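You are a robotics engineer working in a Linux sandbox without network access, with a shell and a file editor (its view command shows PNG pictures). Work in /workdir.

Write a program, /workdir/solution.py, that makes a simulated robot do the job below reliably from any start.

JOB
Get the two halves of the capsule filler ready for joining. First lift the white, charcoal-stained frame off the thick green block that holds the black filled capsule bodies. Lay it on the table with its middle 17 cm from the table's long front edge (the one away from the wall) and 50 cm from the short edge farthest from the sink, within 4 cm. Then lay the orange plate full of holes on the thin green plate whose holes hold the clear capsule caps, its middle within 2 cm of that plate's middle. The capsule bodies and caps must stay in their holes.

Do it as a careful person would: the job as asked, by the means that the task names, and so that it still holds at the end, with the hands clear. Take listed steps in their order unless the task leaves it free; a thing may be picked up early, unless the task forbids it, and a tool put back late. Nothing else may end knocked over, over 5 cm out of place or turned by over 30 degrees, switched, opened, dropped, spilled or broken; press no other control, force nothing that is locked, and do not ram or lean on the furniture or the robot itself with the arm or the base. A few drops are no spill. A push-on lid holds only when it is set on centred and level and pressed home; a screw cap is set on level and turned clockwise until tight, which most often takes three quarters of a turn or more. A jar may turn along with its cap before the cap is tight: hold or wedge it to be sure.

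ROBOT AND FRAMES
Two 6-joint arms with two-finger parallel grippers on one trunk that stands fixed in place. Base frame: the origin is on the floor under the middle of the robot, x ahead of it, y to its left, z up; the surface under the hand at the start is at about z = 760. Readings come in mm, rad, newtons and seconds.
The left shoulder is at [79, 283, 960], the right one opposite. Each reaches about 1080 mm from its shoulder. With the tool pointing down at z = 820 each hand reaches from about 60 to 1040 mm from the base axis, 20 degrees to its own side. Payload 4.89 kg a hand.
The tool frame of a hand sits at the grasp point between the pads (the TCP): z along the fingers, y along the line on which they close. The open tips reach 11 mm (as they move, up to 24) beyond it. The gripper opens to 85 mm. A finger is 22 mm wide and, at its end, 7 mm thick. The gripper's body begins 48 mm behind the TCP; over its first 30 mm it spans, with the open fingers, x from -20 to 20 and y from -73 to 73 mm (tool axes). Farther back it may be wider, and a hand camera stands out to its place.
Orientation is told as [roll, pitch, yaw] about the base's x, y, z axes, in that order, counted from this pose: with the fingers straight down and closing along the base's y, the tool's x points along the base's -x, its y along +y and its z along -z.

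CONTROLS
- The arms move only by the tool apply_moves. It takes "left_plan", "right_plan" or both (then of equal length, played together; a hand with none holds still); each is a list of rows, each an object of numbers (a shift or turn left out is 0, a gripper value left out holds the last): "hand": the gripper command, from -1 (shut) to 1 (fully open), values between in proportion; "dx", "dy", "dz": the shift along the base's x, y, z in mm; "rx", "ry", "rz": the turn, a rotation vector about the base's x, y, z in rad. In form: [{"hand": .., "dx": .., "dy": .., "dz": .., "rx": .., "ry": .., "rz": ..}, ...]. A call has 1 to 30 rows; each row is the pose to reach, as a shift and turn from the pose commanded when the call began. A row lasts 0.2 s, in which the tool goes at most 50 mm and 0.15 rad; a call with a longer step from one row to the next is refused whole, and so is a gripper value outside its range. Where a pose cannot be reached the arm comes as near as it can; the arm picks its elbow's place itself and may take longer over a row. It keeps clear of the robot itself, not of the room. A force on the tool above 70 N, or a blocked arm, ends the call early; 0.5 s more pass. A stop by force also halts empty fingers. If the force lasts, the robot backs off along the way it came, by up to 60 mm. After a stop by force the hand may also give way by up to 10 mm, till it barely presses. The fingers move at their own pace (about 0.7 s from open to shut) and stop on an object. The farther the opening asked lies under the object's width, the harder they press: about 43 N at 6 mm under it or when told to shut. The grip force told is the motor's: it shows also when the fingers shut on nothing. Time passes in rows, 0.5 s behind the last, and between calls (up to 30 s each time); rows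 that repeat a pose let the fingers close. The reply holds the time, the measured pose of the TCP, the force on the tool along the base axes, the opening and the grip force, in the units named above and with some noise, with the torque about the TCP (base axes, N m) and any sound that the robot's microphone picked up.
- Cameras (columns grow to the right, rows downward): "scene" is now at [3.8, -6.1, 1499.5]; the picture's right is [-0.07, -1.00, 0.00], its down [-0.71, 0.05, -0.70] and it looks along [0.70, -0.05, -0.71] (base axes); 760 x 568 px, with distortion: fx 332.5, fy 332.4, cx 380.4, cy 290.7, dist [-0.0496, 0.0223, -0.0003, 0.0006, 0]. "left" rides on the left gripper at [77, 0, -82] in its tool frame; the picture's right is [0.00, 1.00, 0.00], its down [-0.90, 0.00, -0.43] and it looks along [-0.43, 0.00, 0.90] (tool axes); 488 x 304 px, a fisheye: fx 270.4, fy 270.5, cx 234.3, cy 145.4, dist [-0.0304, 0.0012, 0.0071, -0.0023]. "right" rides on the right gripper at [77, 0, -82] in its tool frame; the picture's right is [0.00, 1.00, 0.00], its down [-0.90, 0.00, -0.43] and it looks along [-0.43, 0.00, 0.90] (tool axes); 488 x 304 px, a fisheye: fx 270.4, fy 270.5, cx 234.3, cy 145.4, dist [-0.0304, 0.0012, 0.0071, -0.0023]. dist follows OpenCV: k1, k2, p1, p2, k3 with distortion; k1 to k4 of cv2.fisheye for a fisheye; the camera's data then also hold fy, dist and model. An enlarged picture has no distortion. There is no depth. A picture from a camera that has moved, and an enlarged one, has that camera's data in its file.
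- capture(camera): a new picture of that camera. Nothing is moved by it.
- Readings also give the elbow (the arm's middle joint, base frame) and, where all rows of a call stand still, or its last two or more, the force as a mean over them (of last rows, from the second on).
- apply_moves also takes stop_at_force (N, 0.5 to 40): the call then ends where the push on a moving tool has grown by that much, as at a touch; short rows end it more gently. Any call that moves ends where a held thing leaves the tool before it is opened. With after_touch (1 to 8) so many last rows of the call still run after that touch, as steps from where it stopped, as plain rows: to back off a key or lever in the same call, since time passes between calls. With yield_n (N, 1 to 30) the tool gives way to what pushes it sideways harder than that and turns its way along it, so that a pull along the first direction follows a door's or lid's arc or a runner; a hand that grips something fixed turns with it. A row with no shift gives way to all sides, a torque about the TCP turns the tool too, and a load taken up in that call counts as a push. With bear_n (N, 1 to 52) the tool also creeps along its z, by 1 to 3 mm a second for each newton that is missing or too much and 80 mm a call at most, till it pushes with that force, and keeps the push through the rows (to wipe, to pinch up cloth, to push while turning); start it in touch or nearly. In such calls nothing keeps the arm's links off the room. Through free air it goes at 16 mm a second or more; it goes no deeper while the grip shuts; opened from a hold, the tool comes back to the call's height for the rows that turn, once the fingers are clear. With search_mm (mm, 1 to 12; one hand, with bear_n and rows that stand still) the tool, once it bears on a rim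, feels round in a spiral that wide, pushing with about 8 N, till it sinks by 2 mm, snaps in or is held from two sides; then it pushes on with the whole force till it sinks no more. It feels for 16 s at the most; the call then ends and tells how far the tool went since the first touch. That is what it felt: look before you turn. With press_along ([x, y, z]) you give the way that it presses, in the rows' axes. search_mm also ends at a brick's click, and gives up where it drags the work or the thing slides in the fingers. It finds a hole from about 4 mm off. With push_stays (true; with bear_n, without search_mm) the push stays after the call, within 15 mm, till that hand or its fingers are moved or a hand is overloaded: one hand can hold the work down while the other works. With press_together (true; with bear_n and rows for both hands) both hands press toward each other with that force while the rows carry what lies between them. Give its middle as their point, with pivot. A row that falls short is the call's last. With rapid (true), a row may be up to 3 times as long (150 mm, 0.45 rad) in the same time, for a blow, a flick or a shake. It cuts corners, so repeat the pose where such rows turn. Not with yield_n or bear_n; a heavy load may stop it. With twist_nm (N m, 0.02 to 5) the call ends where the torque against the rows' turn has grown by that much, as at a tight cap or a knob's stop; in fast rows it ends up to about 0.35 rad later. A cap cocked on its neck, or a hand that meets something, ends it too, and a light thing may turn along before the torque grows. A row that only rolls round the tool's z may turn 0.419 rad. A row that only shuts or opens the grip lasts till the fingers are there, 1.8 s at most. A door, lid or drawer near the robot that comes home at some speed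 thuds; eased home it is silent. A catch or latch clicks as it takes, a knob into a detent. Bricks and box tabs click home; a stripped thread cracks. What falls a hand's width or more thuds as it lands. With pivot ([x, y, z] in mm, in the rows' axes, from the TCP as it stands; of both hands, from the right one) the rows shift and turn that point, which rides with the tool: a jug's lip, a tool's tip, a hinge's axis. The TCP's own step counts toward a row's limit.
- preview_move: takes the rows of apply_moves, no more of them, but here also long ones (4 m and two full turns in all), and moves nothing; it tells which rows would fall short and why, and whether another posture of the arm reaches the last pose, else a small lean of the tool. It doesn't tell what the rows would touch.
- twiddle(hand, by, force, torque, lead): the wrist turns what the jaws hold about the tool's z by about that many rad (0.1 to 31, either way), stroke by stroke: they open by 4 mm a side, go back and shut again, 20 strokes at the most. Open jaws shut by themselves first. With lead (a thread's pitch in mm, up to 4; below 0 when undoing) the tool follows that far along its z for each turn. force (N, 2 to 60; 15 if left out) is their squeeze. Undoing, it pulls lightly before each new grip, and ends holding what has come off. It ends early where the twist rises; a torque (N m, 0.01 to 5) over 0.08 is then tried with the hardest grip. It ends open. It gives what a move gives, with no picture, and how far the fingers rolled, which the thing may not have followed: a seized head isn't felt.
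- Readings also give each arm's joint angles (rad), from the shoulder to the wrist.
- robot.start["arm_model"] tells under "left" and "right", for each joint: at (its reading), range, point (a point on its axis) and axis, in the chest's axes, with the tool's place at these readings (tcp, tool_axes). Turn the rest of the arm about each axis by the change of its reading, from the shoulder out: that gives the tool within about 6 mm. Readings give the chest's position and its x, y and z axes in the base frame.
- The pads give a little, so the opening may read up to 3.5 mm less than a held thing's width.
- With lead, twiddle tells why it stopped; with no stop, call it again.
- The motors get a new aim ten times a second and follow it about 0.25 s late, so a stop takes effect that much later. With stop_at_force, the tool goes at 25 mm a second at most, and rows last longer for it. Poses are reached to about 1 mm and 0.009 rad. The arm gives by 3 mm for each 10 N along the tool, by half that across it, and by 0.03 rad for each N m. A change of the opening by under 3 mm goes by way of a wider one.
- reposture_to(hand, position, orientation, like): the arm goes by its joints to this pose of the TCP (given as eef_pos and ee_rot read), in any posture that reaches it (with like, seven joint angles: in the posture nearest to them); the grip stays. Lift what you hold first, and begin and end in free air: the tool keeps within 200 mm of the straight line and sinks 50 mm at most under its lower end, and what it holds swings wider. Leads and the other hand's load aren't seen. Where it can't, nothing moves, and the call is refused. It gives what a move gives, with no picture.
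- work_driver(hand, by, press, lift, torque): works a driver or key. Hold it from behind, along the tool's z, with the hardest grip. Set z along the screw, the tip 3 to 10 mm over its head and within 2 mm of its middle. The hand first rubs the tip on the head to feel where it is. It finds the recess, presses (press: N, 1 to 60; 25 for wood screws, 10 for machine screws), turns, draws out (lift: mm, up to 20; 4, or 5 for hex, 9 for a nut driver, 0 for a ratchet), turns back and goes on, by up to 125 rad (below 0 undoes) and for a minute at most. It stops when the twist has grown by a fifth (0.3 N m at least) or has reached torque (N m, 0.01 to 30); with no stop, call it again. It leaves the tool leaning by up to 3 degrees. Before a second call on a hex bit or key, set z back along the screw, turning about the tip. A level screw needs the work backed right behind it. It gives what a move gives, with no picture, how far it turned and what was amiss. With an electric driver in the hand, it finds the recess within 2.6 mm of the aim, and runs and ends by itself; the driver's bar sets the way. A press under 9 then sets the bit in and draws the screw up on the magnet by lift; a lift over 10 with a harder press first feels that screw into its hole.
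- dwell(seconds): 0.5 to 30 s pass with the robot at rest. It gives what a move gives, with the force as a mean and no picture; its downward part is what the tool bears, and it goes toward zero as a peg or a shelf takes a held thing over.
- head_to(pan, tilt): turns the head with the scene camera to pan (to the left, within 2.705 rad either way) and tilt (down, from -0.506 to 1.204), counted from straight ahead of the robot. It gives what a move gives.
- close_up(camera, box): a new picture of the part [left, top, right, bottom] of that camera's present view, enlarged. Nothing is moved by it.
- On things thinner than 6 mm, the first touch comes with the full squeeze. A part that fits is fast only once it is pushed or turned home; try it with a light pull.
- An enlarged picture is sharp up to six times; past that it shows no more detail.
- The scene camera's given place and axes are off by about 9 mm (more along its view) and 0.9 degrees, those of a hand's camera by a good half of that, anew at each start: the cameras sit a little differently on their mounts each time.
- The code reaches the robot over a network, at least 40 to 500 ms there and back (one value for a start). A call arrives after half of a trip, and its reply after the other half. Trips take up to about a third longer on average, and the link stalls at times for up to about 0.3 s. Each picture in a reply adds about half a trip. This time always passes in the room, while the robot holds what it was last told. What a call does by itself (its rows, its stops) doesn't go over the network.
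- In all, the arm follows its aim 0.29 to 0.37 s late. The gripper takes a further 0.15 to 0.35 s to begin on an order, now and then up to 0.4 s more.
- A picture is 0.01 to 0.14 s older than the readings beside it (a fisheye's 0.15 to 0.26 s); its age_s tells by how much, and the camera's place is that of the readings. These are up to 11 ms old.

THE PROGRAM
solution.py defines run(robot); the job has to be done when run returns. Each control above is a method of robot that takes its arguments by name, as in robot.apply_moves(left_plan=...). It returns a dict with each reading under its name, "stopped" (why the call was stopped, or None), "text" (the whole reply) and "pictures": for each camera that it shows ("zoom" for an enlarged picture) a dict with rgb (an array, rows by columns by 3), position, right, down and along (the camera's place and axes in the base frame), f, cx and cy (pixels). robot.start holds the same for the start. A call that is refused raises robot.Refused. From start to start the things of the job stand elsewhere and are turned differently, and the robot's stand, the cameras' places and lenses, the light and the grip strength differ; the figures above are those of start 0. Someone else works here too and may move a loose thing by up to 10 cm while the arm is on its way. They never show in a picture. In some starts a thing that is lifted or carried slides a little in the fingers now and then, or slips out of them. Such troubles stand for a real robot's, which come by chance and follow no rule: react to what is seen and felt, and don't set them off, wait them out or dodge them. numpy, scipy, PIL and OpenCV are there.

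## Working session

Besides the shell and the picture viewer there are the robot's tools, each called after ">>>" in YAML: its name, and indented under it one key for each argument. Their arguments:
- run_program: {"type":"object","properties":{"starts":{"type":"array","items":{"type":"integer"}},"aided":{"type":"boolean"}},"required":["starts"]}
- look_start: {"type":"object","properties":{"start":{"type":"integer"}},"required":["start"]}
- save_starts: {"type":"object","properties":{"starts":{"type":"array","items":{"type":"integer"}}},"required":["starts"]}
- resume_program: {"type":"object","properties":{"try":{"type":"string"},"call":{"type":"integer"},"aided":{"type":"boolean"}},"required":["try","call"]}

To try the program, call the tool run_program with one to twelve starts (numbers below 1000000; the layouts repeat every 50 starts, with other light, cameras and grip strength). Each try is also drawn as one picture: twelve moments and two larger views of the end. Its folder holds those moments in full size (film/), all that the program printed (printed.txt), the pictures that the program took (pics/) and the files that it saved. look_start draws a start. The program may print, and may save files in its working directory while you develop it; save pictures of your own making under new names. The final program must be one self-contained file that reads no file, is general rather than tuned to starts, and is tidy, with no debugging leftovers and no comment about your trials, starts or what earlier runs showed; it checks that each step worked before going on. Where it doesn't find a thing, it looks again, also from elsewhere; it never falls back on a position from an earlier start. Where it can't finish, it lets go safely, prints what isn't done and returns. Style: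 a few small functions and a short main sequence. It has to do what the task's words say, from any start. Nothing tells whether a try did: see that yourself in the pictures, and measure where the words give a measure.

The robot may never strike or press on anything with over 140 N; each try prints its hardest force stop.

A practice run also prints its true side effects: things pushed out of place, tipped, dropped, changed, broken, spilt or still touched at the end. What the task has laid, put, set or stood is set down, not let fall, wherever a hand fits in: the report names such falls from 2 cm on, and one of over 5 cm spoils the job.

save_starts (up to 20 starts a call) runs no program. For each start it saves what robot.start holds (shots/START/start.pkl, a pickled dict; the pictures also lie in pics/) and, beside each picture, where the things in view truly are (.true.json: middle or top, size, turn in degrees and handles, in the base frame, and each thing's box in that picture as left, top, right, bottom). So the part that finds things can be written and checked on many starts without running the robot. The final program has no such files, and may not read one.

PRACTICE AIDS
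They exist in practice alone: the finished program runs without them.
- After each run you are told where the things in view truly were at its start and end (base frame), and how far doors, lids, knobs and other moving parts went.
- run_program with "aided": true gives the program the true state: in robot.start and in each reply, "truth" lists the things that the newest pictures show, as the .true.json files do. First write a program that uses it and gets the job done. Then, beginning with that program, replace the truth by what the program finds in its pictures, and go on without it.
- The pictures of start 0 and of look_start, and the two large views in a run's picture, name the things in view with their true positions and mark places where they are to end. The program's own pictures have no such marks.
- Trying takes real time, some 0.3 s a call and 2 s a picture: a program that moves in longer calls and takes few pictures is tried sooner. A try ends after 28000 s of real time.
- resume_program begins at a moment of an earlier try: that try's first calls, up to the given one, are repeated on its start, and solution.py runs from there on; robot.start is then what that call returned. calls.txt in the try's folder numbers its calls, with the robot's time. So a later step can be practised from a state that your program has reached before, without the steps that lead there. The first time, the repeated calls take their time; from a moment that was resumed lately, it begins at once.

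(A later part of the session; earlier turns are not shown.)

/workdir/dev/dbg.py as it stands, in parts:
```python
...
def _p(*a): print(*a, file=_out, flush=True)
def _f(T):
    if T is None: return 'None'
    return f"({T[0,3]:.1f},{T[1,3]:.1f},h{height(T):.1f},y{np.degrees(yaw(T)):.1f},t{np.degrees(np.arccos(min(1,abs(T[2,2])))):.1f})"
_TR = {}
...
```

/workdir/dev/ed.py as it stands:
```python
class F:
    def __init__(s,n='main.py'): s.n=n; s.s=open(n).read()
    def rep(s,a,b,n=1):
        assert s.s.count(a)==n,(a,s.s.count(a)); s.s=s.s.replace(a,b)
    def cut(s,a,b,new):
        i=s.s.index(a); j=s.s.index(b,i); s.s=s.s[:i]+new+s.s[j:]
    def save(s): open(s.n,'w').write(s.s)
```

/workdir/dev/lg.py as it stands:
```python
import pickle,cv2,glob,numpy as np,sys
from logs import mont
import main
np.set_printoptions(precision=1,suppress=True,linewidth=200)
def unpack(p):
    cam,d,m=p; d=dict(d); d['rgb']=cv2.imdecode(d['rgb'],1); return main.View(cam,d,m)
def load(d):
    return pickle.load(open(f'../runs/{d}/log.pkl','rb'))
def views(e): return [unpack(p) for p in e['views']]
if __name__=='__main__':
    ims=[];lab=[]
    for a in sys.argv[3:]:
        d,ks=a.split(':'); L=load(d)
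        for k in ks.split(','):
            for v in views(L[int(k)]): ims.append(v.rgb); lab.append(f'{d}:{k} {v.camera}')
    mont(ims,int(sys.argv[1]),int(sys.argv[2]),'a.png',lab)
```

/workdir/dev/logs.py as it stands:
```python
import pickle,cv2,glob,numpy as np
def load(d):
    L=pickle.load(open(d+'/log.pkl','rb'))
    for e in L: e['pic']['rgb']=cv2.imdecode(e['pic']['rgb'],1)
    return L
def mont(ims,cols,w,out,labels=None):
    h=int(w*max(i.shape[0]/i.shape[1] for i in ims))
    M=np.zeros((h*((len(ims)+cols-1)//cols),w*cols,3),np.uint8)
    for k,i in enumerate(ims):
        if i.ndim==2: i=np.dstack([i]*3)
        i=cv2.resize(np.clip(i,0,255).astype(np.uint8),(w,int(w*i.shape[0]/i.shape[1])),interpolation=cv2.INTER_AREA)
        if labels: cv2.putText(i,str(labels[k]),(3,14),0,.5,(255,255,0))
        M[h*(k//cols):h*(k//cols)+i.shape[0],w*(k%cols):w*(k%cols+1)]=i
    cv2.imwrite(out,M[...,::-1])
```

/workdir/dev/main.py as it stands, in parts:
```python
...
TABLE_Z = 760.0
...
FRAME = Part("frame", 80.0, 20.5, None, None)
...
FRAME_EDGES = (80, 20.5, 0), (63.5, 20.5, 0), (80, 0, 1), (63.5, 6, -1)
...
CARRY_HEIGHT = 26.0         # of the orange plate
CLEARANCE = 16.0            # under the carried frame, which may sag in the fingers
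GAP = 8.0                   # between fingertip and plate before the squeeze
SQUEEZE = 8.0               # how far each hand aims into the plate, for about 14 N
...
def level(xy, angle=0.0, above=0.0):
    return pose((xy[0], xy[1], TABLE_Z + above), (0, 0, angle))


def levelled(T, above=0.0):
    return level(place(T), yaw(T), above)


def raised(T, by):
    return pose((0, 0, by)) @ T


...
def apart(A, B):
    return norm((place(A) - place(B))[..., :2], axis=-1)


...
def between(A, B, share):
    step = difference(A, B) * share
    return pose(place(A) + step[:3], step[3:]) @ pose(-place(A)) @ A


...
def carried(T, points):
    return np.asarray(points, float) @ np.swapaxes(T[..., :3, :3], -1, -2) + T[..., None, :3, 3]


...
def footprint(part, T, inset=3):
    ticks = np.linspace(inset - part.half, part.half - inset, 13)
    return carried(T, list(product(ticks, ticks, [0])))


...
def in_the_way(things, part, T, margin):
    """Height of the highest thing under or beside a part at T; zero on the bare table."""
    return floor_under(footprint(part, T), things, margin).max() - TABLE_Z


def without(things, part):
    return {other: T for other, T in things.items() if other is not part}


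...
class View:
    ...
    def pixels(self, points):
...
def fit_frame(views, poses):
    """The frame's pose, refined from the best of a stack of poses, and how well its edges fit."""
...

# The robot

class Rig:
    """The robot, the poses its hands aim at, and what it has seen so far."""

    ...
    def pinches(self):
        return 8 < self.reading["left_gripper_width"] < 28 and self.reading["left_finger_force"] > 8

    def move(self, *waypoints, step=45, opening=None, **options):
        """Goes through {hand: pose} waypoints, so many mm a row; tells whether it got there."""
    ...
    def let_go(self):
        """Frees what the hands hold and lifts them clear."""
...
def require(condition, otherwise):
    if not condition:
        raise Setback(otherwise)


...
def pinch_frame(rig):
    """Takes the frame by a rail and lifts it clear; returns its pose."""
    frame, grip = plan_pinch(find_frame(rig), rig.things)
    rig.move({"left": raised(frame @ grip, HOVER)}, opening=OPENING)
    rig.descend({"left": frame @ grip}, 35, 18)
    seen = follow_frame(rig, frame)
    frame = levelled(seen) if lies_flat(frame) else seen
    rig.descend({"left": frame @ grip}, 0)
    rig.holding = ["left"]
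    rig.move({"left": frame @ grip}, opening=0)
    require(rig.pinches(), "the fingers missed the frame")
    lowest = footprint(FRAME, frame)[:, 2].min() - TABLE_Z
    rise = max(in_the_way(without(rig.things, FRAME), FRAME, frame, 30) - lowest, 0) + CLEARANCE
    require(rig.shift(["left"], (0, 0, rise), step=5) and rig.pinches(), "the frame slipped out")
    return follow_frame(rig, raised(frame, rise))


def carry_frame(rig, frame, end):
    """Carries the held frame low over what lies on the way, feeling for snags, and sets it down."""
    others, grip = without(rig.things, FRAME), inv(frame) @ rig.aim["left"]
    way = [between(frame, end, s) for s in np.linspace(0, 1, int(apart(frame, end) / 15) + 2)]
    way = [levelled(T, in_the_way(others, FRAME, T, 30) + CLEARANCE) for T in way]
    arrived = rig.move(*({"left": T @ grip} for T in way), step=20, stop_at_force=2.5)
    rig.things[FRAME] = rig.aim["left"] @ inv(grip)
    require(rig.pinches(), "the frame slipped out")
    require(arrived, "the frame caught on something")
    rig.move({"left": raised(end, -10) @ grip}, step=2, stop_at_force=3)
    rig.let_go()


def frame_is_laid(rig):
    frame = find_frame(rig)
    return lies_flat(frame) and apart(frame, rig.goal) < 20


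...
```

```bash
cd /workdir; cp dev/main.py solution.py; for d in runs/020_*; do echo $d; grep -A9 "FAULT low" $d/dbg.txt | cut -c1-140; done
```

```text
runs/020_start5003
FAULT low
  #46 57.7 carry_frame l[818.8, 273.7, 858.1] F[-0.1, 0.9, -0.7] w14.9
  #47 65.9 carry_frame l[665.9, 271.2, 830.3] F[-0.6, -0.1, -0.6] w14.9
     > stopped in row 13 (left hand): the force on the tool changed by as much as was asked; the commanded pose now lies on the row's line, 
SETBACK the frame caught on something
  #48 68.5 set_down l[666.7, 272.0, 814.5] F[0.5, -0.2, 0.7] w14.9
     > stopped in row 9 (left hand): the force on the tool changed by as much as was asked; the commanded pose now lies on the row's line, a
  #49 70.3 let_go l[666.8, 272.0, 814.5] F[-0.5, -0.2, -0.6] w40.3
  #50 72.3 let_go l[668.0, 272.0, 872.8] F[0.6, 0.0, -1.0] w40.3
  #51 75.5 park l[398.1, 597.2, 998.1] F[-0.6, 0.6, 0.5] w40.3 r[402.0, -598.8, 997.2] F[0.0, 0.1, -0.9] w39.8
runs/020_start5104
FAULT low
  #47 62.9 carry_frame l[818.6, 371.6, 858.0] F[-0.5, -0.7, 0.2] w15.3
  #48 71.2 carry_frame l[666.4, 370.7, 830.2] F[0.0, 0.4, -0.4] w15.3
     > stopped in row 13 (left hand): the force on the tool changed by as much as was asked; the commanded pose now lies on the row's line, 
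SETBACK the frame caught on something
  #49 73.0 set_down l[667.7, 371.1, 824.2] F[0.4, -0.7, -0.4] w15.3
     > stopped in row 6 (left hand): the force on the tool changed by as much as was asked; the commanded pose now lies on the row's line, a
  #50 75.0 let_go l[667.5, 371.0, 824.3] F[0.3, -0.1, -0.5] w39.8
  #51 77.0 let_go l[666.9, 370.6, 882.7] F[-0.1, -0.3, 1.2] w39.8
  #52 80.0 park l[400.8, 600.8, 998.7] F[0.4, 0.1, -0.5] w39.8 r[399.8, -601.4, 999.5] F[0.0, 0.8, -0.1] w39.8
runs/020_start5157
FAULT low
  #46 66.5 carry_frame l[871.0, 321.4, 857.2] F[-0.8, 0.0, -1.2] w15.2
  #47 74.8 carry_frame l[720.1, 321.5, 829.9] F[-1.2, 0.4, 0.2] w15.2
     > stopped in row 13 (left hand): the force on the tool changed by as much as was asked; the commanded pose now lies on the row's line, 
SETBACK the frame caught on something
  #48 77.3 set_down l[720.0, 321.1, 815.1] F[-0.5, 0.0, 2.2] w15.2
     > stopped in row 9 (left hand): the force on the tool changed by as much as was asked; the commanded pose now lies on the row's line, a
  #49 79.4 let_go l[719.9, 321.1, 815.2] F[-0.2, 0.3, -0.2] w40.2
  #50 81.5 let_go l[720.5, 320.9, 874.0] F[0.6, 0.7, -0.2] w40.2
  #51 84.9 park l[396.1, 600.8, 998.9] F[0.1, 0.7, -0.2] w40.2 r[399.4, -598.7, 999.2] F[0.6, -0.2, -0.4] w40.0
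runs/020_start5211
FAULT low
  #46 68.9 carry_frame l[869.1, 371.4, 857.9] F[0.3, 0.0, -0.6] w15.3
  #47 81.2 carry_frame l[652.7, 370.7, 802.4] F[1.1, 0.2, 2.6] w15.3
     > stopped in row 21 (left hand): the force on the tool changed by as much as was asked; the commanded pose now lies on the row's line, 
SETBACK the frame caught on something
  #48 83.2 let_go l[652.7, 370.7, 802.4] F[-0.5, 0.5, -0.1] w40.4
  #49 85.3 let_go l[651.5, 371.3, 862.5] F[-0.3, -0.3, 0.4] w40.4
  #50 88.4 park l[400.6, 599.2, 999.1] F[0.0, 0.3, -1.0] w40.4 r[400.9, -599.3, 998.7] F[-0.7, 0.4, -0.3] w39.6
13 holes orange plate [104] (754.0,48.0,h0.0,y0.0,t0.0) -> (755.0,47.3,h0.7,y-35.1,t0.1)  true [756.0, 48.0, 764.0] 55.0 0
14 holes cap plate [104] (802.0,-176.0,h0.0,y0.0,t0.0) -> (801.9,-176.7,h0.4,y-27.2,t0.1)  true [803.0, -176.0, 772.0] 63.0 
runs/020_start5263
FAULT low
  #46 64.7 carry_frame l[869.4, 320.9, 857.4] F[-0.7, -0.4, -0.6] w15.2
  #47 72.8 carry_frame l[724.2, 323.5, 840.6] F[-0.5, 0.1, -0.7] w15.2
     > stopped in row 15 (left hand): the force on the tool changed by as much as was asked; the commanded pose now lies on the row's line, 
SETBACK the frame caught on something
  #48 74.3 set_down l[723.9, 323.6, 839.0] F[-0.4, 0.3, -0.4] w15.2
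     > stopped in row 4 (left hand): the force on the tool changed by as much as was asked; the commanded pose now lies on the row's line, a
  #49 76.4 let_go l[724.0, 323.6, 839.0] F[0.1, -0.2, 0.1] w40.4
  #50 78.5 let_go l[722.4, 323.1, 899.3] F[0.4, 0.0, 0.4] w40.4
  #51 81.8 park l[398.6, 600.6, 1000.8] F[0.3, 0.2, 0.6] w40.4 r[398.3, -602.5, 1000.7] F[-0.4, -0.1, -0.8] w40.6
runs/020_start5314
FAULT low
  #46 60.0 carry_frame l[772.5, 322.4, 857.7] F[0.5, 1.0, 0.2] w15.3
  #47 68.0 carry_frame l[627.9, 322.4, 842.7] F[0.1, -0.6, -0.6] w15.3
     > stopped in row 15 (left hand): the force on the tool changed by as much as was asked; the commanded pose now lies on the row's line, 
SETBACK the frame caught on something
  #48 72.2 set_down l[628.8, 321.9, 806.5] F[0.5, 0.7, -1.0] w15.3
     > stopped in row 17 (left hand): the force on the tool changed by as much as was asked; the commanded pose now lies on the row's line, 
  #49 74.1 let_go l[628.6, 321.8, 807.6] F[0.6, -0.7, 0.0] w40.4
  #50 76.3 let_go l[628.4, 321.8, 867.3] F[-0.1, 0.1, -0.3] w40.4
  #51 79.2 park l[400.0, 598.9, 1000.9] F[-0.4, 0.3, 0.3] w40.4 r[399.2, -599.3, 999.7] F[-0.5, -0.2, -0.1] w40.2
```

```bash
cd /workdir; grep "carry_frame\|stopped\|edges frame 1323\|SETBACK" runs/020_start5003/dbg.txt | cut -c1-150 | head -50; cd dev; python - <<'E'
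from lg import *
for d in ('020_start5003','020_start5263'):
    print([ (e['truth'].get('body plate') or {}).get('centre') for e in load(d) if e['kind']=='edges' and e['n']==1323])
E
```

```text
/workdir/runs/020_start5003 ['stopped', 'text', 't', 'left_eef_pos', 'left_ee_rot', 'left_force', 'left_wrist_torque', 'left_gripper_width', 'left_fin
10 edges frame 1323 -> (859.6,198.8,h30.6,y-0.1,t0.5) 0.57 1.2s  true [860.0, 200.0, 802.0] 0.0 0
  #46 57.7 carry_frame l[818.8, 273.7, 858.1] F[-0.1, 0.9, -0.7] w14.9
  #47 65.9 carry_frame l[665.9, 271.2, 830.3] F[-0.6, -0.1, -0.6] w14.9
     > stopped in row 13 (left hand): the force on the tool changed by as much as was asked; the commanded pose now lies on the row's line, as far alo
SETBACK the frame caught on something
     > stopped in row 9 (left hand): the force on the tool changed by as much as was asked; the commanded pose now lies on the row's line, as far alon
16 edges frame 1323 -> (669.4,200.9,h19.2,y0.4,t13.3) 0.59 1.2s  true [669.0, 199.0, 788.0] 0.0 13
  #68 101.8 carry_frame l[666.1, 272.0, 818.3] F[1.1, -0.3, -0.4] w15.2
     > stopped in row 4 (left hand): the force on the tool changed by as much as was asked; the commanded pose now lies on the row's line, as far alon
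SETBACK the frame caught on something
     > stopped in row 6 (left hand): the force on the tool changed by as much as was asked; the commanded pose now lies on the row's line, as far alon
22 edges frame 1323 -> (671.9,200.6,h18.8,y0.5,t13.4) 0.59 1.2s  true [671.0, 200.0, 788.0] 1.0 13
  #89 138.0 carry_frame l[667.3, 271.9, 818.8] F[0.8, 0.1, -1.5] w15.2
     > stopped in row 4 (left hand): the force on the tool changed by as much as was asked; the commanded pose now lies on the row's line, as far alon
SETBACK the frame caught on something
     > stopped in row 6 (left hand): the force on the tool changed by as much as was asked; the commanded pose now lies on the row's line, as far alon
28 edges frame 1323 -> (675.1,199.4,h18.3,y-0.5,t13.0) 0.57 1.1s  true [673.0, 199.0, 788.0] 0.0 13
  #110 177.7 carry_frame l[666.0, 270.2, 830.2] F[-0.3, -0.2, -1.0] w15.3
     > stopped in row 7 (left hand): the force on the tool changed by as much as was asked; the commanded pose now lies on the row's line, as far alon
SETBACK the frame caught on something
     > stopped in row 9 (left hand): the force on the tool changed by as much as was asked; the commanded pose now lies on the row's line, as far alon
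34 edges frame 1323 -> (668.9,200.1,h19.4,y-0.1,t12.6) 0.59 1.2s  true [668.0, 198.0, 788.0] 0.0 13
  #131 214.6 carry_frame l[666.0, 270.0, 819.2] F[-0.2, 0.2, -0.8] w14.9
     > stopped in row 4 (left hand): the force on the tool changed by as much as was asked; the commanded pose now lies on the row's line, as far alon
SETBACK the frame caught on something
     > stopped in row 6 (left hand): the force on the tool changed by as much as was asked; the commanded pose now lies on the row's line, as far alon
40 edges frame 1323 -> (671.5,198.7,h19.3,y0.6,t13.4) 0.58 1.2s  true [671.0, 197.0, 788.0] 1.0 13
  #152 250.7 carry_frame l[667.8, 269.4, 819.2] F[0.2, -0.3, -0.9] w15.1
     > stopped in row 4 (left hand): the force on the tool changed by as much as was asked; the commanded pose now lies on the row's line, as far alon
SETBACK the frame caught on something
     > stopped in row 6 (left hand): the force on the tool changed by as much as was asked; the commanded pose now lies on the row's line, as far alon
46 edges frame 1323 -> (674.8,197.3,h17.8,y-0.3,t13.1) 0.59 1.4s  true [673.0, 197.0, 788.0] 1.0 13
  #173 288.7 carry_frame l[666.7, 271.9, 828.5] F[-0.1, 0.9, -0.1] w15.2
     > stopped in row 7 (left hand): the force on the tool changed by as much as was asked; the commanded pose now lies on the row's line, as far alon
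SETBACK the frame caught on something
     > stopped in row 10 (left hand): the force on the tool changed by as much as was asked; the commanded pose now lies on the row's line, as far alo
52 edges frame 1323 -> (669.4,199.7,h19.2,y-0.0,t13.1) 0.60 1.2s  true [668.0, 199.0, 788.0] 0.0 13
     > stopped in row 6 (left hand): the held thing left the tool; the commanded pose is now the measured one
SETBACK the frame slipped out
57 edges frame 1323 -> (671.8,199.7,h19.3,y-0.5,t12.8) 0.59 1.1s  true [671.0, 198.0, 788.0] 1.0 13
  #211 356.2 carry_frame l[668.9, 271.0, 817.6] F[-0.3, -0.4, -1.0] w15.1
     > stopped in row 4 (left hand): the force on the tool changed by as much as was asked; the commanded pose now lies on the row's line, as far alon
SETBACK the frame caught on something
     > stopped in row 5 (left hand): the force on the tool changed by as much as was asked; the commanded pose now lies on the row's line, as far alon
63 edges frame 1323 -> (673.6,198.7,h18.4,y-0.1,t13.7) 0.58 1.2s  true [672.0, 198.0, 788.0] 0.0 13
  #232 396.5 carry_frame l[665.0, 270.8, 821.4] F[-0.5, -0.5, -0.1] w15.3
     > stopped in row 7 (left hand): the force on the tool changed by as much as was asked; the commanded pose now lies on the row's line, as far alon
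SETBACK the frame caught on something
     > stopped in row 10 (left hand): the force on the tool changed by as much as was asked; the commanded pose now lies on the row's line, as far alo
[[860.0, 200.0, 784.0], [860.0, 200.0, 784.0], [807.0, 201.0, 784.0], [808.0, 201.0, 784.0], [807.0, 201.0, 784.0], [807.0, 200.0, 784.0], [807.0, 200.0, 784.0], [808.0, 200.0, 784.0], [808.0, 200.0, 784.0], [808.0, 200.0, 784.0]]
[[910.0, 250.0, 784.0], [910.0, 250.0, 784.0], [857.0, 251.0, 784.0], [859.0, 250.0, 784.0], [858.0, 249.0, 784.0], [857.0, 250.0, 784.0], [857.0, 250.0, 784.0], [858.0, 249.0, 784.0], [857.0, 247.0, 784.0], [858.0, 247.0, 784.0]]
```

```bash
cd /workdir/dev; python - <<'E'
from ed import F
f=F()
f.rep('''CLEARANCE = 16.0            # under the carried frame, which may sag in the fingers
''','''CLEARANCE = 22.0            # under the carried frame, which may sag in the fingers
BERTH = 55.0                # how far the frame goes past a thing before it is lowered
''')
f.rep('''    lowest = footprint(FRAME, frame)[:, 2].min() - TABLE_Z
    rise = max(in_the_way(without(rig.things, FRAME), FRAME, frame, 30) - lowest, 0) + CLEARANCE
''','''    rise = max(aloft(frame, rig.things)[2, 3] - footprint(FRAME, frame)[:, 2].min(), 15)
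''')
f.cut('def carry_frame(','def frame_is_laid','''def carry_frame(rig, frame, end):
    """Carries the held frame in stages, making up for the sag seen after each, and sets it down."""
    way = [aloft(between(frame, end, share), rig.things)
           for share in np.linspace(0, 1, int(apart(frame, end) / 15) + 2)]
    grip = inv(frame) @ rig.aim["left"]
    for stage in (way[i:i + 5] for i in range(0, len(way) - 1, 4)):
        arrived = rig.move(*({"left": T @ grip} for T in stage), step=20)
        rig.things[FRAME] = rig.aim["left"] @ inv(grip)
        require(arrived and rig.pinches(), "the frame slipped out")
        grip = inv(follow_frame(rig, stage[-1])) @ rig.aim["left"]
    rig.move(*({"left": T @ grip} for T in (way[-1], raised(end, -10))), step=2, stop_at_force=3)
    rig.let_go()


''')
f.rep('''

# The robot
''','''

def aloft(frame, things):
    """The level pose, straight over or under this one, at which the frame is carried."""
    return levelled(frame, in_the_way(without(things, FRAME), FRAME, frame, BERTH) + CLEARANCE)


# The robot
''')
f.save()
g=F('dbg.py')
g.s+='''
_follow_frame = follow_frame
def follow_frame(rig, expected):
    T = None
    try:
        T = _follow_frame(rig, expected)
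    finally:
        t = _TR['powder guard frame']
        if rig.holding: _p('SAG', _f(expected), _f(T), 'truelow', round(t['foot_top_z'][0] - footprint(FRAME, expected)[:, 2].min(), 1), 'tilt', t['tilt'], 'err', None if T is None else round(footprint(FRAME, T)[:, 2].min() - t['foot_top_z'][0], 1))
    return T
'''
g.save()
E
awk 'length>100' main.py; cd ..; cat dev/main.py dev/dbg.py > solution.py
```

```text
(no output)
```

>>> run_program:
  starts: [6032,6001,6002,6006,6008,6009,6010,6012,6015,6016,6017,6018]
  aided: true

```text
start 6032: the program ran to its end; ended at 113 s after 68 calls; force stops 0; side effects: none; picture: runs/021_start6032/film.png
truly, at the start (base frame, mm): powder guard frame middle [910.0, 300.0, 802.0], turned -90.0 degrees; work table top [930.0, 0.0, 760.0], turned -90.0 degrees; middle plate middle [760.0, -38.0, 764.0], turned 1.0 degrees; capping plate face top [933.0, -291.0, 772.0], turned 95.0 degrees; capping plate middle [933.0, -291.0, 766.0], turned 95.0 degrees; sprung hole plate middle [910.0, 300.0, 793.0], slid to -0.0 (shut 0.0, open 14.0); body plate middle [910.0, 300.0, 784.0], turned -90.0 degrees; kitchen scale tare button middle [850.0, -569.0, 779.0], slid to -0.0 (shut 0.0, open 2.0)
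truly, at the end (base frame, mm): powder guard frame middle [649.0, 297.0, 770.0], turned -90.0 degrees; work table top [930.0, 0.0, 760.0], turned -90.0 degrees; middle plate middle [760.0, -38.0, 764.0], turned 1.0 degrees; capping plate face top [933.0, -291.0, 772.0], turned 95.0 degrees
truly, parts that move: sprung hole plate slides from 0 (shut) to 14 (open) mm: -0 at the start, -0 to -0 on the way, -0 at the end; kitchen scale tare button slides from 0 (shut) to 2 (open) mm: -0 at the start, -0 to -0 on the way, -0 at the end
Done: the frame lies in its place and the orange plate on the cap plate.
block [910.0, 300.0, 784.0] -90.0

start 6001: the program ran to its end; ended at 104 s after 68 calls; force stops 0; side effects: none; picture: runs/021_start6001/film.png
truly, at the start (base frame, mm): powder guard frame middle [860.0, 250.0, 802.0], turned -90.0 degrees; work table top [880.0, -50.0, 760.0], turned -90.0 degrees; middle plate middle [831.0, 13.0, 764.0], turned 94.0 degrees; capping plate face top [671.0, -347.0, 772.0], turned -122.0 degrees; capping plate middle [671.0, -347.0, 766.0], turned -122.0 degrees; sprung hole plate middle [860.0, 250.0, 793.0], slid to -0.0 (shut 0.0, open 14.0); body plate middle [860.0, 250.0, 784.0], turned -90.0 degrees
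truly, at the end (base frame, mm): powder guard frame middle [598.0, 249.0, 770.0], turned -89.0 degrees; work table top [880.0, -50.0, 760.0], turned -90.0 degrees; middle plate middle [831.0, 13.0, 764.0], turned 94.0 degrees; capping plate face top [671.0, -347.0, 772.0], turned -122.0 degrees; capping plate middle [671.0, -347.0, 766.0], turned -122.0 degrees
truly, parts that move: sprung hole plate slides from 0 (shut) to 14 (open) mm: -0 at the start, -0 to -0 on the way, -0 at the end
Done: the frame lies in its place and the orange plate on the cap plate.
block [860.0, 250.0, 784.0] -90.0

start 6002: the program ran to its end; ended at 134 s after 86 calls; force stops 0; side effects: none; picture: runs/021_start6002/film.png
truly, at the start (base frame, mm): powder guard frame middle [910.0, 250.0, 802.0], turned -90.0 degrees; work table top [930.0, -50.0, 760.0], turned -90.0 degrees; middle plate middle [683.0, 16.0, 764.0], turned 87.0 degrees; capping plate face top [925.0, -312.0, 772.0], turned -75.0 degrees; sprung hole plate middle [910.0, 250.0, 793.0], slid to -0.0 (shut 0.0, open 14.0); body plate middle [910.0, 250.0, 784.0], turned -90.0 degrees; pin tamper middle [1015.0, 495.0, 779.0], turned -114.0 degrees
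truly, at the end (base frame, mm): powder guard frame middle [649.0, 248.0, 770.0], turned -89.0 degrees; work table top [930.0, -50.0, 760.0], turned -90.0 degrees; middle plate middle [683.0, 16.0, 764.0], turned 87.0 degrees; capping plate face top [925.0, -312.0, 772.0], turned -75.0 degrees
truly, parts that move: sprung hole plate slides from 0 (shut) to 14 (open) mm: -0 at the start, -0 to -0 on the way, -0 at the end
lay_frame: the frame slipped out
Done: the frame lies in its place and the orange plate on the cap plate.
block [910.0, 250.0, 784.0] -90.0

start 6006: the program ran to its end; ended at 102 s after 68 calls; force stops 0; side effects: none; picture: runs/021_start6006/film.png
truly, at the start (base frame, mm): powder guard frame middle [860.0, 200.0, 802.0], turned -90.0 degrees; work table top [880.0, -100.0, 760.0], turned -90.0 degrees; middle plate middle [866.0, -4.0, 764.0], turned -7.0 degrees; capping plate face top [810.0, -383.0, 772.0], turned 113.0 degrees; sprung hole plate middle [860.0, 200.0, 793.0], slid to -0.0 (shut 0.0, open 14.0); body plate middle [860.0, 200.0, 784.0], turned -90.0 degrees; capping plate middle [810.0, -383.0, 766.0], turned 113.0 degrees
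truly, at the end (base frame, mm): powder guard frame middle [597.0, 201.0, 770.0], turned -88.0 degrees; work table top [880.0, -100.0, 760.0], turned -90.0 degrees; middle plate middle [866.0, -4.0, 764.0], turned -7.0 degrees; capping plate face top [810.0, -383.0, 772.0], turned 113.0 degrees
truly, parts that move: sprung hole plate slides from 0 (shut) to 14 (open) mm: -0 at the start, -0 to -0 on the way, -0 at the end
Done: the frame lies in its place and the orange plate on the cap plate.
block [860.0, 200.0, 784.0] -90.0

start 6008: the program ran to its end; ended at 104 s after 68 calls; force stops 0; side effects: none; picture: runs/021_start6008/film.png
truly, at the start (base frame, mm): powder guard frame middle [910.0, 250.0, 802.0], turned -90.0 degrees; work table top [930.0, -50.0, 760.0], turned -90.0 degrees; middle plate middle [955.0, -105.0, 764.0], turned -165.0 degrees; capping plate face top [677.0, -102.0, 772.0], turned 67.0 degrees; capping plate middle [677.0, -102.0, 766.0], turned 67.0 degrees; sprung hole plate middle [910.0, 250.0, 793.0], slid to -0.0 (shut 0.0, open 14.0); body plate middle [910.0, 250.0, 784.0], turned -90.0 degrees
truly, at the end (base frame, mm): powder guard frame middle [648.0, 248.0, 770.0], turned -89.0 degrees; work table top [930.0, -50.0, 760.0], turned -90.0 degrees; middle plate middle [955.0, -105.0, 764.0], turned -165.0 degrees; capping plate face top [677.0, -102.0, 772.0], turned 67.0 degrees
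truly, parts that move: sprung hole plate slides from 0 (shut) to 14 (open) mm: -0 at the start, -0 to -0 on the way, -0 at the end
Done: the frame lies in its place and the orange plate on the cap plate.
block [910.0, 250.0, 784.0] -90.0

start 6009: the program ran to its end; ended at 102 s after 68 calls; force stops 0; side effects: none; picture: runs/021_start6009/film.png
truly, at the start (base frame, mm): powder guard frame middle [910.0, 250.0, 802.0], turned -90.0 degrees; work table top [930.0, -50.0, 760.0], turned -90.0 degrees; middle plate middle [732.0, 47.0, 764.0], turned -139.0 degrees; capping plate face top [786.0, -313.0, 772.0], turned -8.0 degrees; capping plate middle [786.0, -313.0, 766.0], turned -8.0 degrees; sprung hole plate middle [910.0, 250.0, 793.0], slid to -0.0 (shut 0.0, open 14.0); body plate middle [910.0, 250.0, 784.0], turned -90.0 degrees
truly, at the end (base frame, mm): powder guard frame middle [649.0, 250.0, 770.0], turned -89.0 degrees; work table top [930.0, -50.0, 760.0], turned -90.0 degrees; middle plate middle [732.0, 47.0, 764.0], turned -139.0 degrees; capping plate face top [786.0, -313.0, 772.0], turned -8.0 degrees
truly, parts that move: sprung hole plate slides from 0 (shut) to 14 (open) mm: -0 at the start, -0 to -0 on the way, -0 at the end
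Done: the frame lies in its place and the orange plate on the cap plate.
block [910.0, 250.0, 784.0] -90.0

start 6010: the program ran to its end; ended at 86 s after 68 calls; force stops 0; side effects: none; picture: runs/021_start6010/film.png
truly, at the start (base frame, mm): powder guard frame middle [860.0, 200.0, 802.0], turned -90.0 degrees; work table top [880.0, -100.0, 760.0], turned -90.0 degrees; middle plate middle [646.0, -50.0, 764.0], turned -104.0 degrees; capping plate face top [703.0, -401.0, 772.0], turned -34.0 degrees; capping plate middle [703.0, -401.0, 766.0], turned -34.0 degrees
truly, at the end (base frame, mm): powder guard frame middle [599.0, 197.0, 770.0], turned -89.0 degrees; work table top [880.0, -100.0, 760.0], turned -90.0 degrees; middle plate middle [646.0, -50.0, 764.0], turned -104.0 degrees; capping plate face top [703.0, -401.0, 772.0], turned -34.0 degrees; capping plate middle [703.0, -401.0, 766.0], turned -34.0 degrees
truly, parts that move: sprung hole plate slides from 0 (shut) to 14 (open) mm: -0 at the start, -0 to -0 on the way, -0 at the end
Done: the frame lies in its place and the orange plate on the cap plate.
block [860.0, 200.0, 784.0] -90.0

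start 6012: the program ran to its end; ended at 246 s after 136 calls; force stops 0; side effects: none; picture: runs/021_start6012/film.png
truly, at the start (base frame, mm): powder guard frame middle [860.0, 300.0, 802.0], turned -90.0 degrees; work table top [880.0, 0.0, 760.0], turned -90.0 degrees; middle plate middle [673.0, 32.0, 764.0], turned -92.0 degrees; capping plate face top [889.0, -124.0, 772.0], turned 147.0 degrees; capping plate middle [889.0, -124.0, 766.0], turned 147.0 degrees; sprung hole plate middle [860.0, 300.0, 793.0], slid to -0.0 (shut 0.0, open 14.0); body plate middle [860.0, 300.0, 784.0], turned -90.0 degrees
truly, at the end (base frame, mm): powder guard frame middle [599.0, 296.0, 770.0], turned -89.0 degrees; work table top [880.0, 0.0, 760.0], turned -90.0 degrees; middle plate middle [673.0, 32.0, 764.0], turned -92.0 degrees; capping plate face top [889.0, -124.0, 772.0], turned 147.0 degrees; pill box's Monday lid middle [772.0, -704.0, 784.0], turned to -0.0 degrees (shut 0.0, open 125.0)
truly, parts that move: sprung hole plate slides from 0 (shut) to 14 (open) mm: -0 at the start, -0 to -0 on the way, -0 at the end; pill box's Monday lid turns from 0 (shut) to 125 (open) degrees: -0 at the start, -0 to -0 on the way, -0 at the end
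lay_frame: the frame slipped out
lay_frame: the frame slipped out
lay_frame: the frame slipped out
lay_frame: the frame slipped out
Done: the frame lies in its place and the orange plate on the cap plate.
block [858.0, 301.0, 784.0] -91.0

start 6015: the program ran to its end; ended at 123 s after 85 calls; force stops 0; side effects: none; picture: runs/021_start6015/film.png
truly, at the start (base frame, mm): powder guard frame middle [910.0, 250.0, 802.0], turned -90.0 degrees; work table top [930.0, -50.0, 760.0], turned -90.0 degrees; middle plate middle [725.0, 51.0, 764.0], turned 75.0 degrees; capping plate face top [928.0, -298.0, 772.0], turned -32.0 degrees; capping plate middle [928.0, -298.0, 766.0], turned -32.0 degrees; sprung hole plate middle [910.0, 250.0, 793.0], slid to -0.0 (shut 0.0, open 14.0); body plate middle [910.0, 250.0, 784.0], turned -90.0 degrees
truly, at the end (base frame, mm): powder guard frame middle [651.0, 249.0, 770.0], turned -90.0 degrees; work table top [930.0, -50.0, 760.0], turned -90.0 degrees; middle plate middle [725.0, 51.0, 764.0], turned 75.0 degrees; capping plate face top [928.0, -298.0, 772.0], turned -32.0 degrees
truly, parts that move: sprung hole plate slides from 0 (shut) to 14 (open) mm: -0 at the start, -0 to -0 on the way, -0 at the end
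lay_frame: the frame slipped out
Done: the frame lies in its place and the orange plate on the cap plate.
block [910.0, 250.0, 784.0] -90.0

start 6016: the program ran to its end; ended at 97 s after 69 calls; force stops 0; side effects: none; picture: runs/021_start6016/film.png
truly, at the start (base frame, mm): powder guard frame middle [810.0, 250.0, 802.0], turned -90.0 degrees; work table top [830.0, -50.0, 760.0], turned -90.0 degrees; middle plate middle [620.0, -26.0, 764.0], turned 158.0 degrees; capping plate face top [575.0, -300.0, 772.0], turned 131.0 degrees; capping plate middle [575.0, -300.0, 766.0], turned 131.0 degrees; sprung hole plate middle [810.0, 250.0, 793.0], slid to -0.0 (shut 0.0, open 14.0); body plate middle [810.0, 250.0, 784.0], turned -90.0 degrees
truly, at the end (base frame, mm): powder guard frame middle [550.0, 253.0, 770.0], turned -89.0 degrees; work table top [830.0, -50.0, 760.0], turned -90.0 degrees; middle plate middle [620.0, -26.0, 764.0], turned 158.0 degrees; capping plate face top [575.0, -300.0, 772.0], turned 131.0 degrees; kitchen scale tare button middle [750.0, -619.0, 779.0], slid to -0.0 (shut 0.0, open 2.0); pill box's Monday lid middle [722.0, -754.0, 784.0], turned to -0.0 degrees (shut 0.0, open 125.0); capping plate middle [575.0, -300.0, 766.0], turned 131.0 degrees; pill box's Tuesday lid middle [748.0, -755.0, 784.0], turned to -0.0 degrees (shut 0.0, open 125.0)
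truly, parts that move: sprung hole plate slides from 0 (shut) to 14 (open) mm: -0 at the start, -0 to -0 on the way, -0 at the end; kitchen scale tare button slides from 0 (shut) to 2 (open) mm: -0 at the start, -0 to -0 on the way, -0 at the end; pill box's Monday lid turns from 0 (shut) to 125 (open) degrees: -0 at the start, -0 to -0 on the way, -0 at the end; pill box's Tuesday lid turns from 0 (shut) to 125 (open) degrees: -0 at the start, -0 to -0 on the way, -0 at the end
Done: the frame lies in its place and the orange plate on the cap plate.
block [810.0, 250.0, 784.0] -90.0

start 6017: the program ran to its end; ended at 291 s after 172 calls; force stops 0; side effects: none; picture: runs/021_start6017/film.png
truly, at the start (base frame, mm): powder guard frame middle [860.0, 300.0, 802.0], turned -90.0 degrees; work table top [880.0, 0.0, 760.0], turned -90.0 degrees; middle plate middle [838.0, 67.0, 764.0], turned 43.0 degrees; capping plate face top [686.0, -168.0, 772.0], turned 69.0 degrees; capping plate middle [686.0, -168.0, 766.0], turned 69.0 degrees; sprung hole plate middle [860.0, 300.0, 793.0], slid to -0.0 (shut 0.0, open 14.0); body plate middle [860.0, 300.0, 784.0], turned -90.0 degrees; pin tamper middle [965.0, 545.0, 779.0], turned -114.0 degrees
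truly, at the end (base frame, mm): powder guard frame middle [598.0, 300.0, 770.0], turned -89.0 degrees; work table top [880.0, 0.0, 760.0], turned -90.0 degrees; middle plate middle [838.0, 67.0, 764.0], turned 43.0 degrees; capping plate face top [686.0, -168.0, 772.0], turned 69.0 degrees; pill box's Monday lid middle [772.0, -704.0, 784.0], turned to -0.0 degrees (shut 0.0, open 125.0)
truly, parts that move: sprung hole plate slides from 0 (shut) to 14 (open) mm: -0 at the start, -0 to -0 on the way, -0 at the end; pill box's Monday lid turns from 0 (shut) to 125 (open) degrees: -0 at the start, -0 to -0 on the way, -0 at the end
lay_frame: the frame slipped out
lay_frame: the frame is not where it should be
lay_frame: the frame slipped out
lay_frame: the frame slipped out
lay_frame: the frame slipped out
lay_frame: the frame slipped out
Done: the frame lies in its place and the orange plate on the cap plate.
block [860.0, 300.0, 784.0] -90.0

start 6018: the program ran to its end; ended at 87 s after 67 calls; force stops 0; side effects: none; picture: runs/021_start6018/film.png
truly, at the start (base frame, mm): powder guard frame middle [810.0, 250.0, 802.0], turned -90.0 degrees; work table top [830.0, -50.0, 760.0], turned -90.0 degrees; middle plate middle [736.0, -30.0, 764.0], turned 98.0 degrees; capping plate face top [833.0, -295.0, 772.0], turned 28.0 degrees; sprung hole plate middle [810.0, 250.0, 793.0], slid to -0.0 (shut 0.0, open 14.0); body plate middle [810.0, 250.0, 784.0], turned -90.0 degrees; capping plate middle [833.0, -295.0, 766.0], turned 28.0 degrees; pin tamper middle [915.0, 495.0, 779.0], turned -114.0 degrees
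truly, at the end (base frame, mm): powder guard frame middle [549.0, 249.0, 770.0], turned -89.0 degrees; work table top [830.0, -50.0, 760.0], turned -90.0 degrees; middle plate middle [736.0, -30.0, 764.0], turned 98.0 degrees; capping plate face top [833.0, -295.0, 772.0], turned 28.0 degrees; kitchen scale tare button middle [750.0, -619.0, 779.0], slid to -0.0 (shut 0.0, open 2.0); pill box's Monday lid middle [722.0, -754.0, 784.0], turned to -0.0 degrees (shut 0.0, open 125.0); pill box's Tuesday lid middle [748.0, -755.0, 784.0], turned to -0.0 degrees (shut 0.0, open 125.0)
truly, parts that move: sprung hole plate slides from 0 (shut) to 14 (open) mm: -0 at the start, -0 to -0 on the way, -0 at the end; kitchen scale tare button slides from 0 (shut) to 2 (open) mm: -0 at the start, -0 to -0 on the way, -0 at the end; pill box's Monday lid turns from 0 (shut) to 125 (open) degrees: -0 at the start, -0 to -0 on the way, -0 at the end; pill box's Tuesday lid turns from 0 (shut) to 125 (open) degrees: -0 at the start, -0 to -0 on the way, -0 at the end
Done: the frame lies in its place and the orange plate on the cap plate.
block [810.0, 250.0, 784.0] -90.0
```

```bash
cd /workdir; cp dev/main.py solution.py; for d in runs/021_*; do echo -n "${d#runs/021_}: "; grep "^SAG\|SETBACK" $d/dbg.txt | awk '/SAG/{printf "[%s t%s e%s] ",$5,$7,$9} /SETBACK/{printf "<%s %s> ",$4,$5}'; echo; done
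```

```text
start6001: [1.0 t0 e-3.7] [2.0 t1 e-2.5] [0.0 t1 e-3.0] [-5.0 t3 e-2.7] [0.0 t1 e-1.2] [-1.0 t1 e-1.2] 
start6002: <slipped out> [0.0 t0 e0.2] [-2.0 t1 e-1.8] [0.0 t0 e-3.0] [0.0 t1 e-1.7] [-2.0 t2 e1.3] [-2.0 t2 e-20.0] 
start6006: [2.0 t0 e-0.4] [-1.0 t1 e0.4] [-1.0 t1 e-1.6] [-4.0 t2 e-5.8] [-2.0 t3 e-0.3] [-2.0 t3 e1.5] 
start6008: [2.0 t0 e-1.5] [1.0 t0 e-1.2] [2.0 t0 e-1.0] [0.0 t0 e-1.1] [0.0 t1 e-2.9] [0.0 t1 e-3.8] 
start6009: [1.0 t0 e-0.8] [1.0 t1 e0.4] [-3.0 t0 e-1.6] [-2.0 t2 e1.0] [-5.0 t1 e0.4] [0.0 t1 e0.4] 
start6010: [1.0 t0 e-2.4] [2.0 t1 e-1.4] [0.0 t0 e-0.7] [-1.0 t1 e-1.8] [-1.0 t0 e0.4] [1.0 t0 e-1.7] 
start6012: <slipped out> <slipped out> <slipped out> <slipped out> [1.0 t1 e-1.0] [-1.0 t0 e-1.2] [1.0 t0 e-0.8] [-1.0 t0 e-0.3] [1.0 t0 e-0.2] [-1.0 t0 e-3.0] 
start6015: <slipped out> [1.0 t0 e-0.5] [-1.0 t0 e-1.2] [1.0 t0 e0.4] [-1.0 t0 e0.5] [-1.0 t0 e-5.7] [1.0 t2 e-0.3] 
start6016: [0.0 t0 e0.8] [-1.0 t0 e-0.5] [-1.0 t1 e0.6] [-3.0 t1 e-1.8] [-1.0 t1 e-2.1] [0.0 t2 e-0.6] 
start6017: [1.0 t0 e-4.3] [2.0 t1 e-1.1] [0.0 t1 e-0.5] [0.0 t0 e-0.5] <slipped out> <is not> <slipped out> <slipped out> <slipped out> [-1.0 t0 e0.1] [0.0 t0 e-1.9] <slipped out> [0.0 t0 e-4.4] [1.0 t1 e-1.9] 
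start6018: [1.0 t0 e-0.1] [-1.0 t0 e-0.6] [-1.0 t1 e0.5] [-2.0 t0 e0.6] [0.0 t0 e-3.5] [1.0 t1 e-0.2] 
start6032: [1.0 t0 e-4.7] [1.0 t1 e-0.5] [0.0 t0 e-3.4] [-1.0 t1 e0.1] [1.0 t1 e-0.8] [-1.0 t1 e0.1] 
```

```bash
cd /workdir; grep "pinch_frame\|carry_frame\|stopped\|edges frame 1323\|SETBACK\|sound\|thud" runs/021_start6017/dbg.txt | cut -c1-125 | sed -n 2,80p; grep -B3 "err -20" runs/021_start6002/dbg.txt
```

```text
10 edges frame 1323 -> (860.5,298.5,h29.8,y0.1,t0.5) 0.58 1.1s  true [860.0, 300.0, 802.0] 0.0 0
  #36 42.5 pinch_frame l[860.3, 370.3, 882.7] F[1.0, -0.2, -0.4] w39.8
  #42 53.2 pinch_frame l[859.9, 372.4, 823.1] F[-0.2, -0.4, -1.4] w15.0
  #43 56.2 pinch_frame l[860.3, 372.3, 863.3] F[-0.6, -0.3, 0.4] w15.0
  #46 60.0 carry_frame l[801.6, 371.4, 866.7] F[-0.1, 0.4, -0.8] w15.0
  #49 63.8 carry_frame l[742.2, 371.1, 864.7] F[0.7, -0.1, -0.6] w15.0
  #52 67.5 carry_frame l[687.1, 371.8, 862.3] F[0.2, -0.2, -0.3] w15.0
  #55 71.8 carry_frame l[628.7, 372.0, 813.4] F[0.7, -0.3, 0.1] w0.0
     > stopped in row 9 (left hand): the held thing left the tool; the commanded pose is now the measured one
SETBACK the frame slipped out
19 edges frame 1323 -> (652.6,298.1,h-1.7,y-0.5,t0.5) 0.58 1.2s  true [652.0, 299.0, 770.0] 89.0 0
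  #65 90.2 pinch_frame l[652.7, 370.0, 848.7] F[-0.5, 0.3, -0.1] w40.2
SETBACK the frame is not where it should be
24 edges frame 1323 -> (693.8,252.9,h-0.5,y0.1,t0.4) 0.60 1.3s  true [694.0, 254.0, 770.0] 0.0 0
  #78 113.7 pinch_frame l[693.3, 324.4, 850.3] F[-0.8, 0.0, -0.5] w40.2
  #84 124.2 pinch_frame l[695.0, 325.3, 790.9] F[0.4, -0.5, 0.7] w15.1
  #85 128.7 pinch_frame l[694.6, 326.1, 860.1] F[0.3, -0.2, -0.2] w0.0
     > stopped in row 17 (left hand): the held thing left the tool; the commanded pose is now the measured one
SETBACK the frame slipped out
29 edges frame 1323 -> (691.3,260.6,h-0.9,y0.9,t0.5) 0.59 1.3s  true [691.0, 261.0, 770.0] 1.0 0
  #95 148.4 pinch_frame l[690.2, 332.4, 849.6] F[0.1, -0.5, -0.9] w40.1
  #101 158.9 pinch_frame l[691.1, 333.4, 790.4] F[0.9, -0.1, 0.1] w15.1
  #102 161.2 pinch_frame l[691.3, 333.4, 821.0] F[-0.1, 0.5, -0.5] w0.0
     > stopped in row 9 (left hand): the held thing left the tool; the commanded pose is now the measured one
SETBACK the frame slipped out
34 edges frame 1323 -> (690.8,260.1,h-0.9,y0.9,t0.5) 0.60 1.1s  true [691.0, 261.0, 770.0] 1.0 0
  #112 180.2 pinch_frame l[689.4, 331.4, 850.0] F[-0.3, 0.5, -0.1] w40.0
  #118 190.8 pinch_frame l[690.2, 331.9, 790.0] F[-0.6, -0.4, 0.6] w15.0
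  #119 193.9 pinch_frame l[690.0, 332.1, 838.9] F[0.4, -0.4, -0.5] w0.2
     > stopped in row 13 (left hand): the held thing left the tool; the commanded pose is now the measured one
SETBACK the frame slipped out
39 edges frame 1323 -> (690.2,259.7,h-1.1,y0.7,t0.4) 0.60 1.2s  true [690.0, 261.0, 770.0] 1.0 0
  #129 213.0 pinch_frame l[689.1, 331.4, 849.7] F[-0.1, 1.3, -0.2] w40.5
  #135 223.6 pinch_frame l[690.0, 332.4, 790.7] F[0.2, -0.5, 0.2] w15.1
  #136 227.8 pinch_frame l[689.8, 332.0, 860.1] F[0.0, -0.2, -0.2] w15.1
  #139 232.1 carry_frame l[639.0, 354.8, 813.8] F[-0.4, -0.1, -0.6] w15.1
  #142 235.7 carry_frame l[597.8, 372.8, 815.1] F[-0.6, 0.1, 0.0] w0.0
SETBACK the frame slipped out
46 edges frame 1323 -> (607.0,297.9,h-1.8,y-0.1,t0.4) 0.59 1.2s  true [607.0, 299.0, 770.0] 0.0 0
  #152 254.2 pinch_frame l[606.1, 369.3, 847.5] F[0.1, 0.9, 0.6] w40.0
  #158 264.8 pinch_frame l[609.8, 371.0, 790.7] F[0.8, 0.5, 0.4] w15.1
  #159 267.0 pinch_frame l[609.9, 371.4, 812.4] F[-0.1, 0.2, -0.2] w15.1
  #162 270.2 carry_frame l[599.6, 372.5, 816.2] F[1.1, -0.3, -0.8] w15.1
  #165 276.2 carry_frame l[599.8, 372.1, 790.5] F[-0.1, -0.6, 0.3] w15.1
     > stopped in row 19 (left hand): the force on the tool changed by as much as was asked; the commanded pose now lies on t
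51 edges frame 1323 -> (598.1,299.0,h-1.5,y0.6,t0.3) 0.58 1.2s  true [598.0, 300.0, 770.0] 1.0 0
SAG (677.8,249.6,h22.0,y0.1,t0.0) (676.9,250.3,h22.7,y0.6,t0.8) truelow -2.0 tilt 2 err 1.3
  #75 108.2 carry_frame l[646.3, 319.0, 818.2] F[1.1, -0.6, -0.6] w15.0
22 edges frame 27 -> (650.4,248.0,h12.1,y-0.5,t7.9) 0.34 1.2s  true [648.0, 247.0, 793.0] 1.0 2
SAG (649.0,249.6,h22.0,y0.0,t0.0) (650.4,248.0,h12.1,y-0.5,t7.9) truelow -2.0 tilt 2 err -20.0
```

```bash
cd /workdir; grep -h -B2 "left the tool" runs/021_start60{12,02,15}/dbg.txt | cut -c1-100
```

```text
  #42 60.1 pinch_frame l[861.5, 373.2, 823.8] F[0.1, 0.0, -0.7] w15.3
  #43 62.7 pinch_frame l[860.9, 371.6, 856.2] F[-0.6, 0.1, -0.8] w0.0
     > stopped in row 9 (left hand): the held thing left the tool; the commanded pose is now the mea
--
  #59 94.8 pinch_frame l[861.5, 373.2, 823.6] F[-0.3, 0.3, 1.1] w15.4
  #60 97.4 pinch_frame l[861.4, 373.1, 856.8] F[-0.3, 0.3, 0.1] w0.2
     > stopped in row 10 (left hand): the held thing left the tool; the commanded pose is now the me
--
  #76 129.9 pinch_frame l[860.1, 375.3, 824.6] F[0.1, 0.5, 0.4] w15.1
  #77 132.7 pinch_frame l[860.7, 375.4, 863.2] F[-0.3, 0.6, -0.4] w0.2
     > stopped in row 11 (left hand): the held thing left the tool; the commanded pose is now the me
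--
  #93 164.4 pinch_frame l[861.3, 373.8, 822.8] F[-0.5, -0.3, 0.4] w15.3
  #94 167.2 pinch_frame l[862.8, 374.0, 862.6] F[-0.2, -0.9, 0.5] w0.0
     > stopped in row 10 (left hand): the held thing left the tool; the commanded pose is now the me
--
  #42 51.3 pinch_frame l[910.9, 322.4, 824.6] F[0.8, 0.5, 0.0] w15.4
  #43 54.5 pinch_frame l[910.8, 321.8, 863.5] F[0.4, 0.3, 0.5] w0.0
     > stopped in row 10 (left hand): the held thing left the tool; the commanded pose is now the me
--
  #42 49.5 pinch_frame l[910.3, 321.5, 824.4] F[-0.4, -0.1, 1.1] w15.2
  #43 52.0 pinch_frame l[910.0, 321.9, 863.1] F[-0.2, 0.2, 0.3] w0.0
     > stopped in row 10 (left hand): the held thing left the tool; the commanded pose is now the me
```

```bash
cd /workdir/dev; cat > t10.py <<'E'
from lg import *
from main import *
e=load('021_start6002')[22]; vs=views(e)
true=level((648,247),0.01,22.7)
ims=[]
for T in (e['T'],true):
    for v in vs:
        im=cv2.resize(v.rgb.astype(np.uint8),None,fx=2,fy=2)
        for (x,z,f),c in zip(FRAME_EDGES,((255,0,0),(0,255,0),(0,0,255),(255,255,0))):
            sq=np.array([(x,x,z),(x,-x,z),(-x,-x,z),(-x,x,z),(x,x,z)],float)
            P=np.vstack([np.linspace(a,b,20) for a,b in zip(sq,sq[1:])])
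            for p in v.pixels(carried(T,P))*2+0.5: cv2.circle(im,tuple(p.astype(int)),2,c,-1)
        ims.append(im)
mont(ims,2,900,'a.png',['fit','fit','true','true'])
print(fit_frame(vs,true[None])[1], e['s'])
E
python t10.py
```

```text
0.36089122648231015 0.3437308243920283
```

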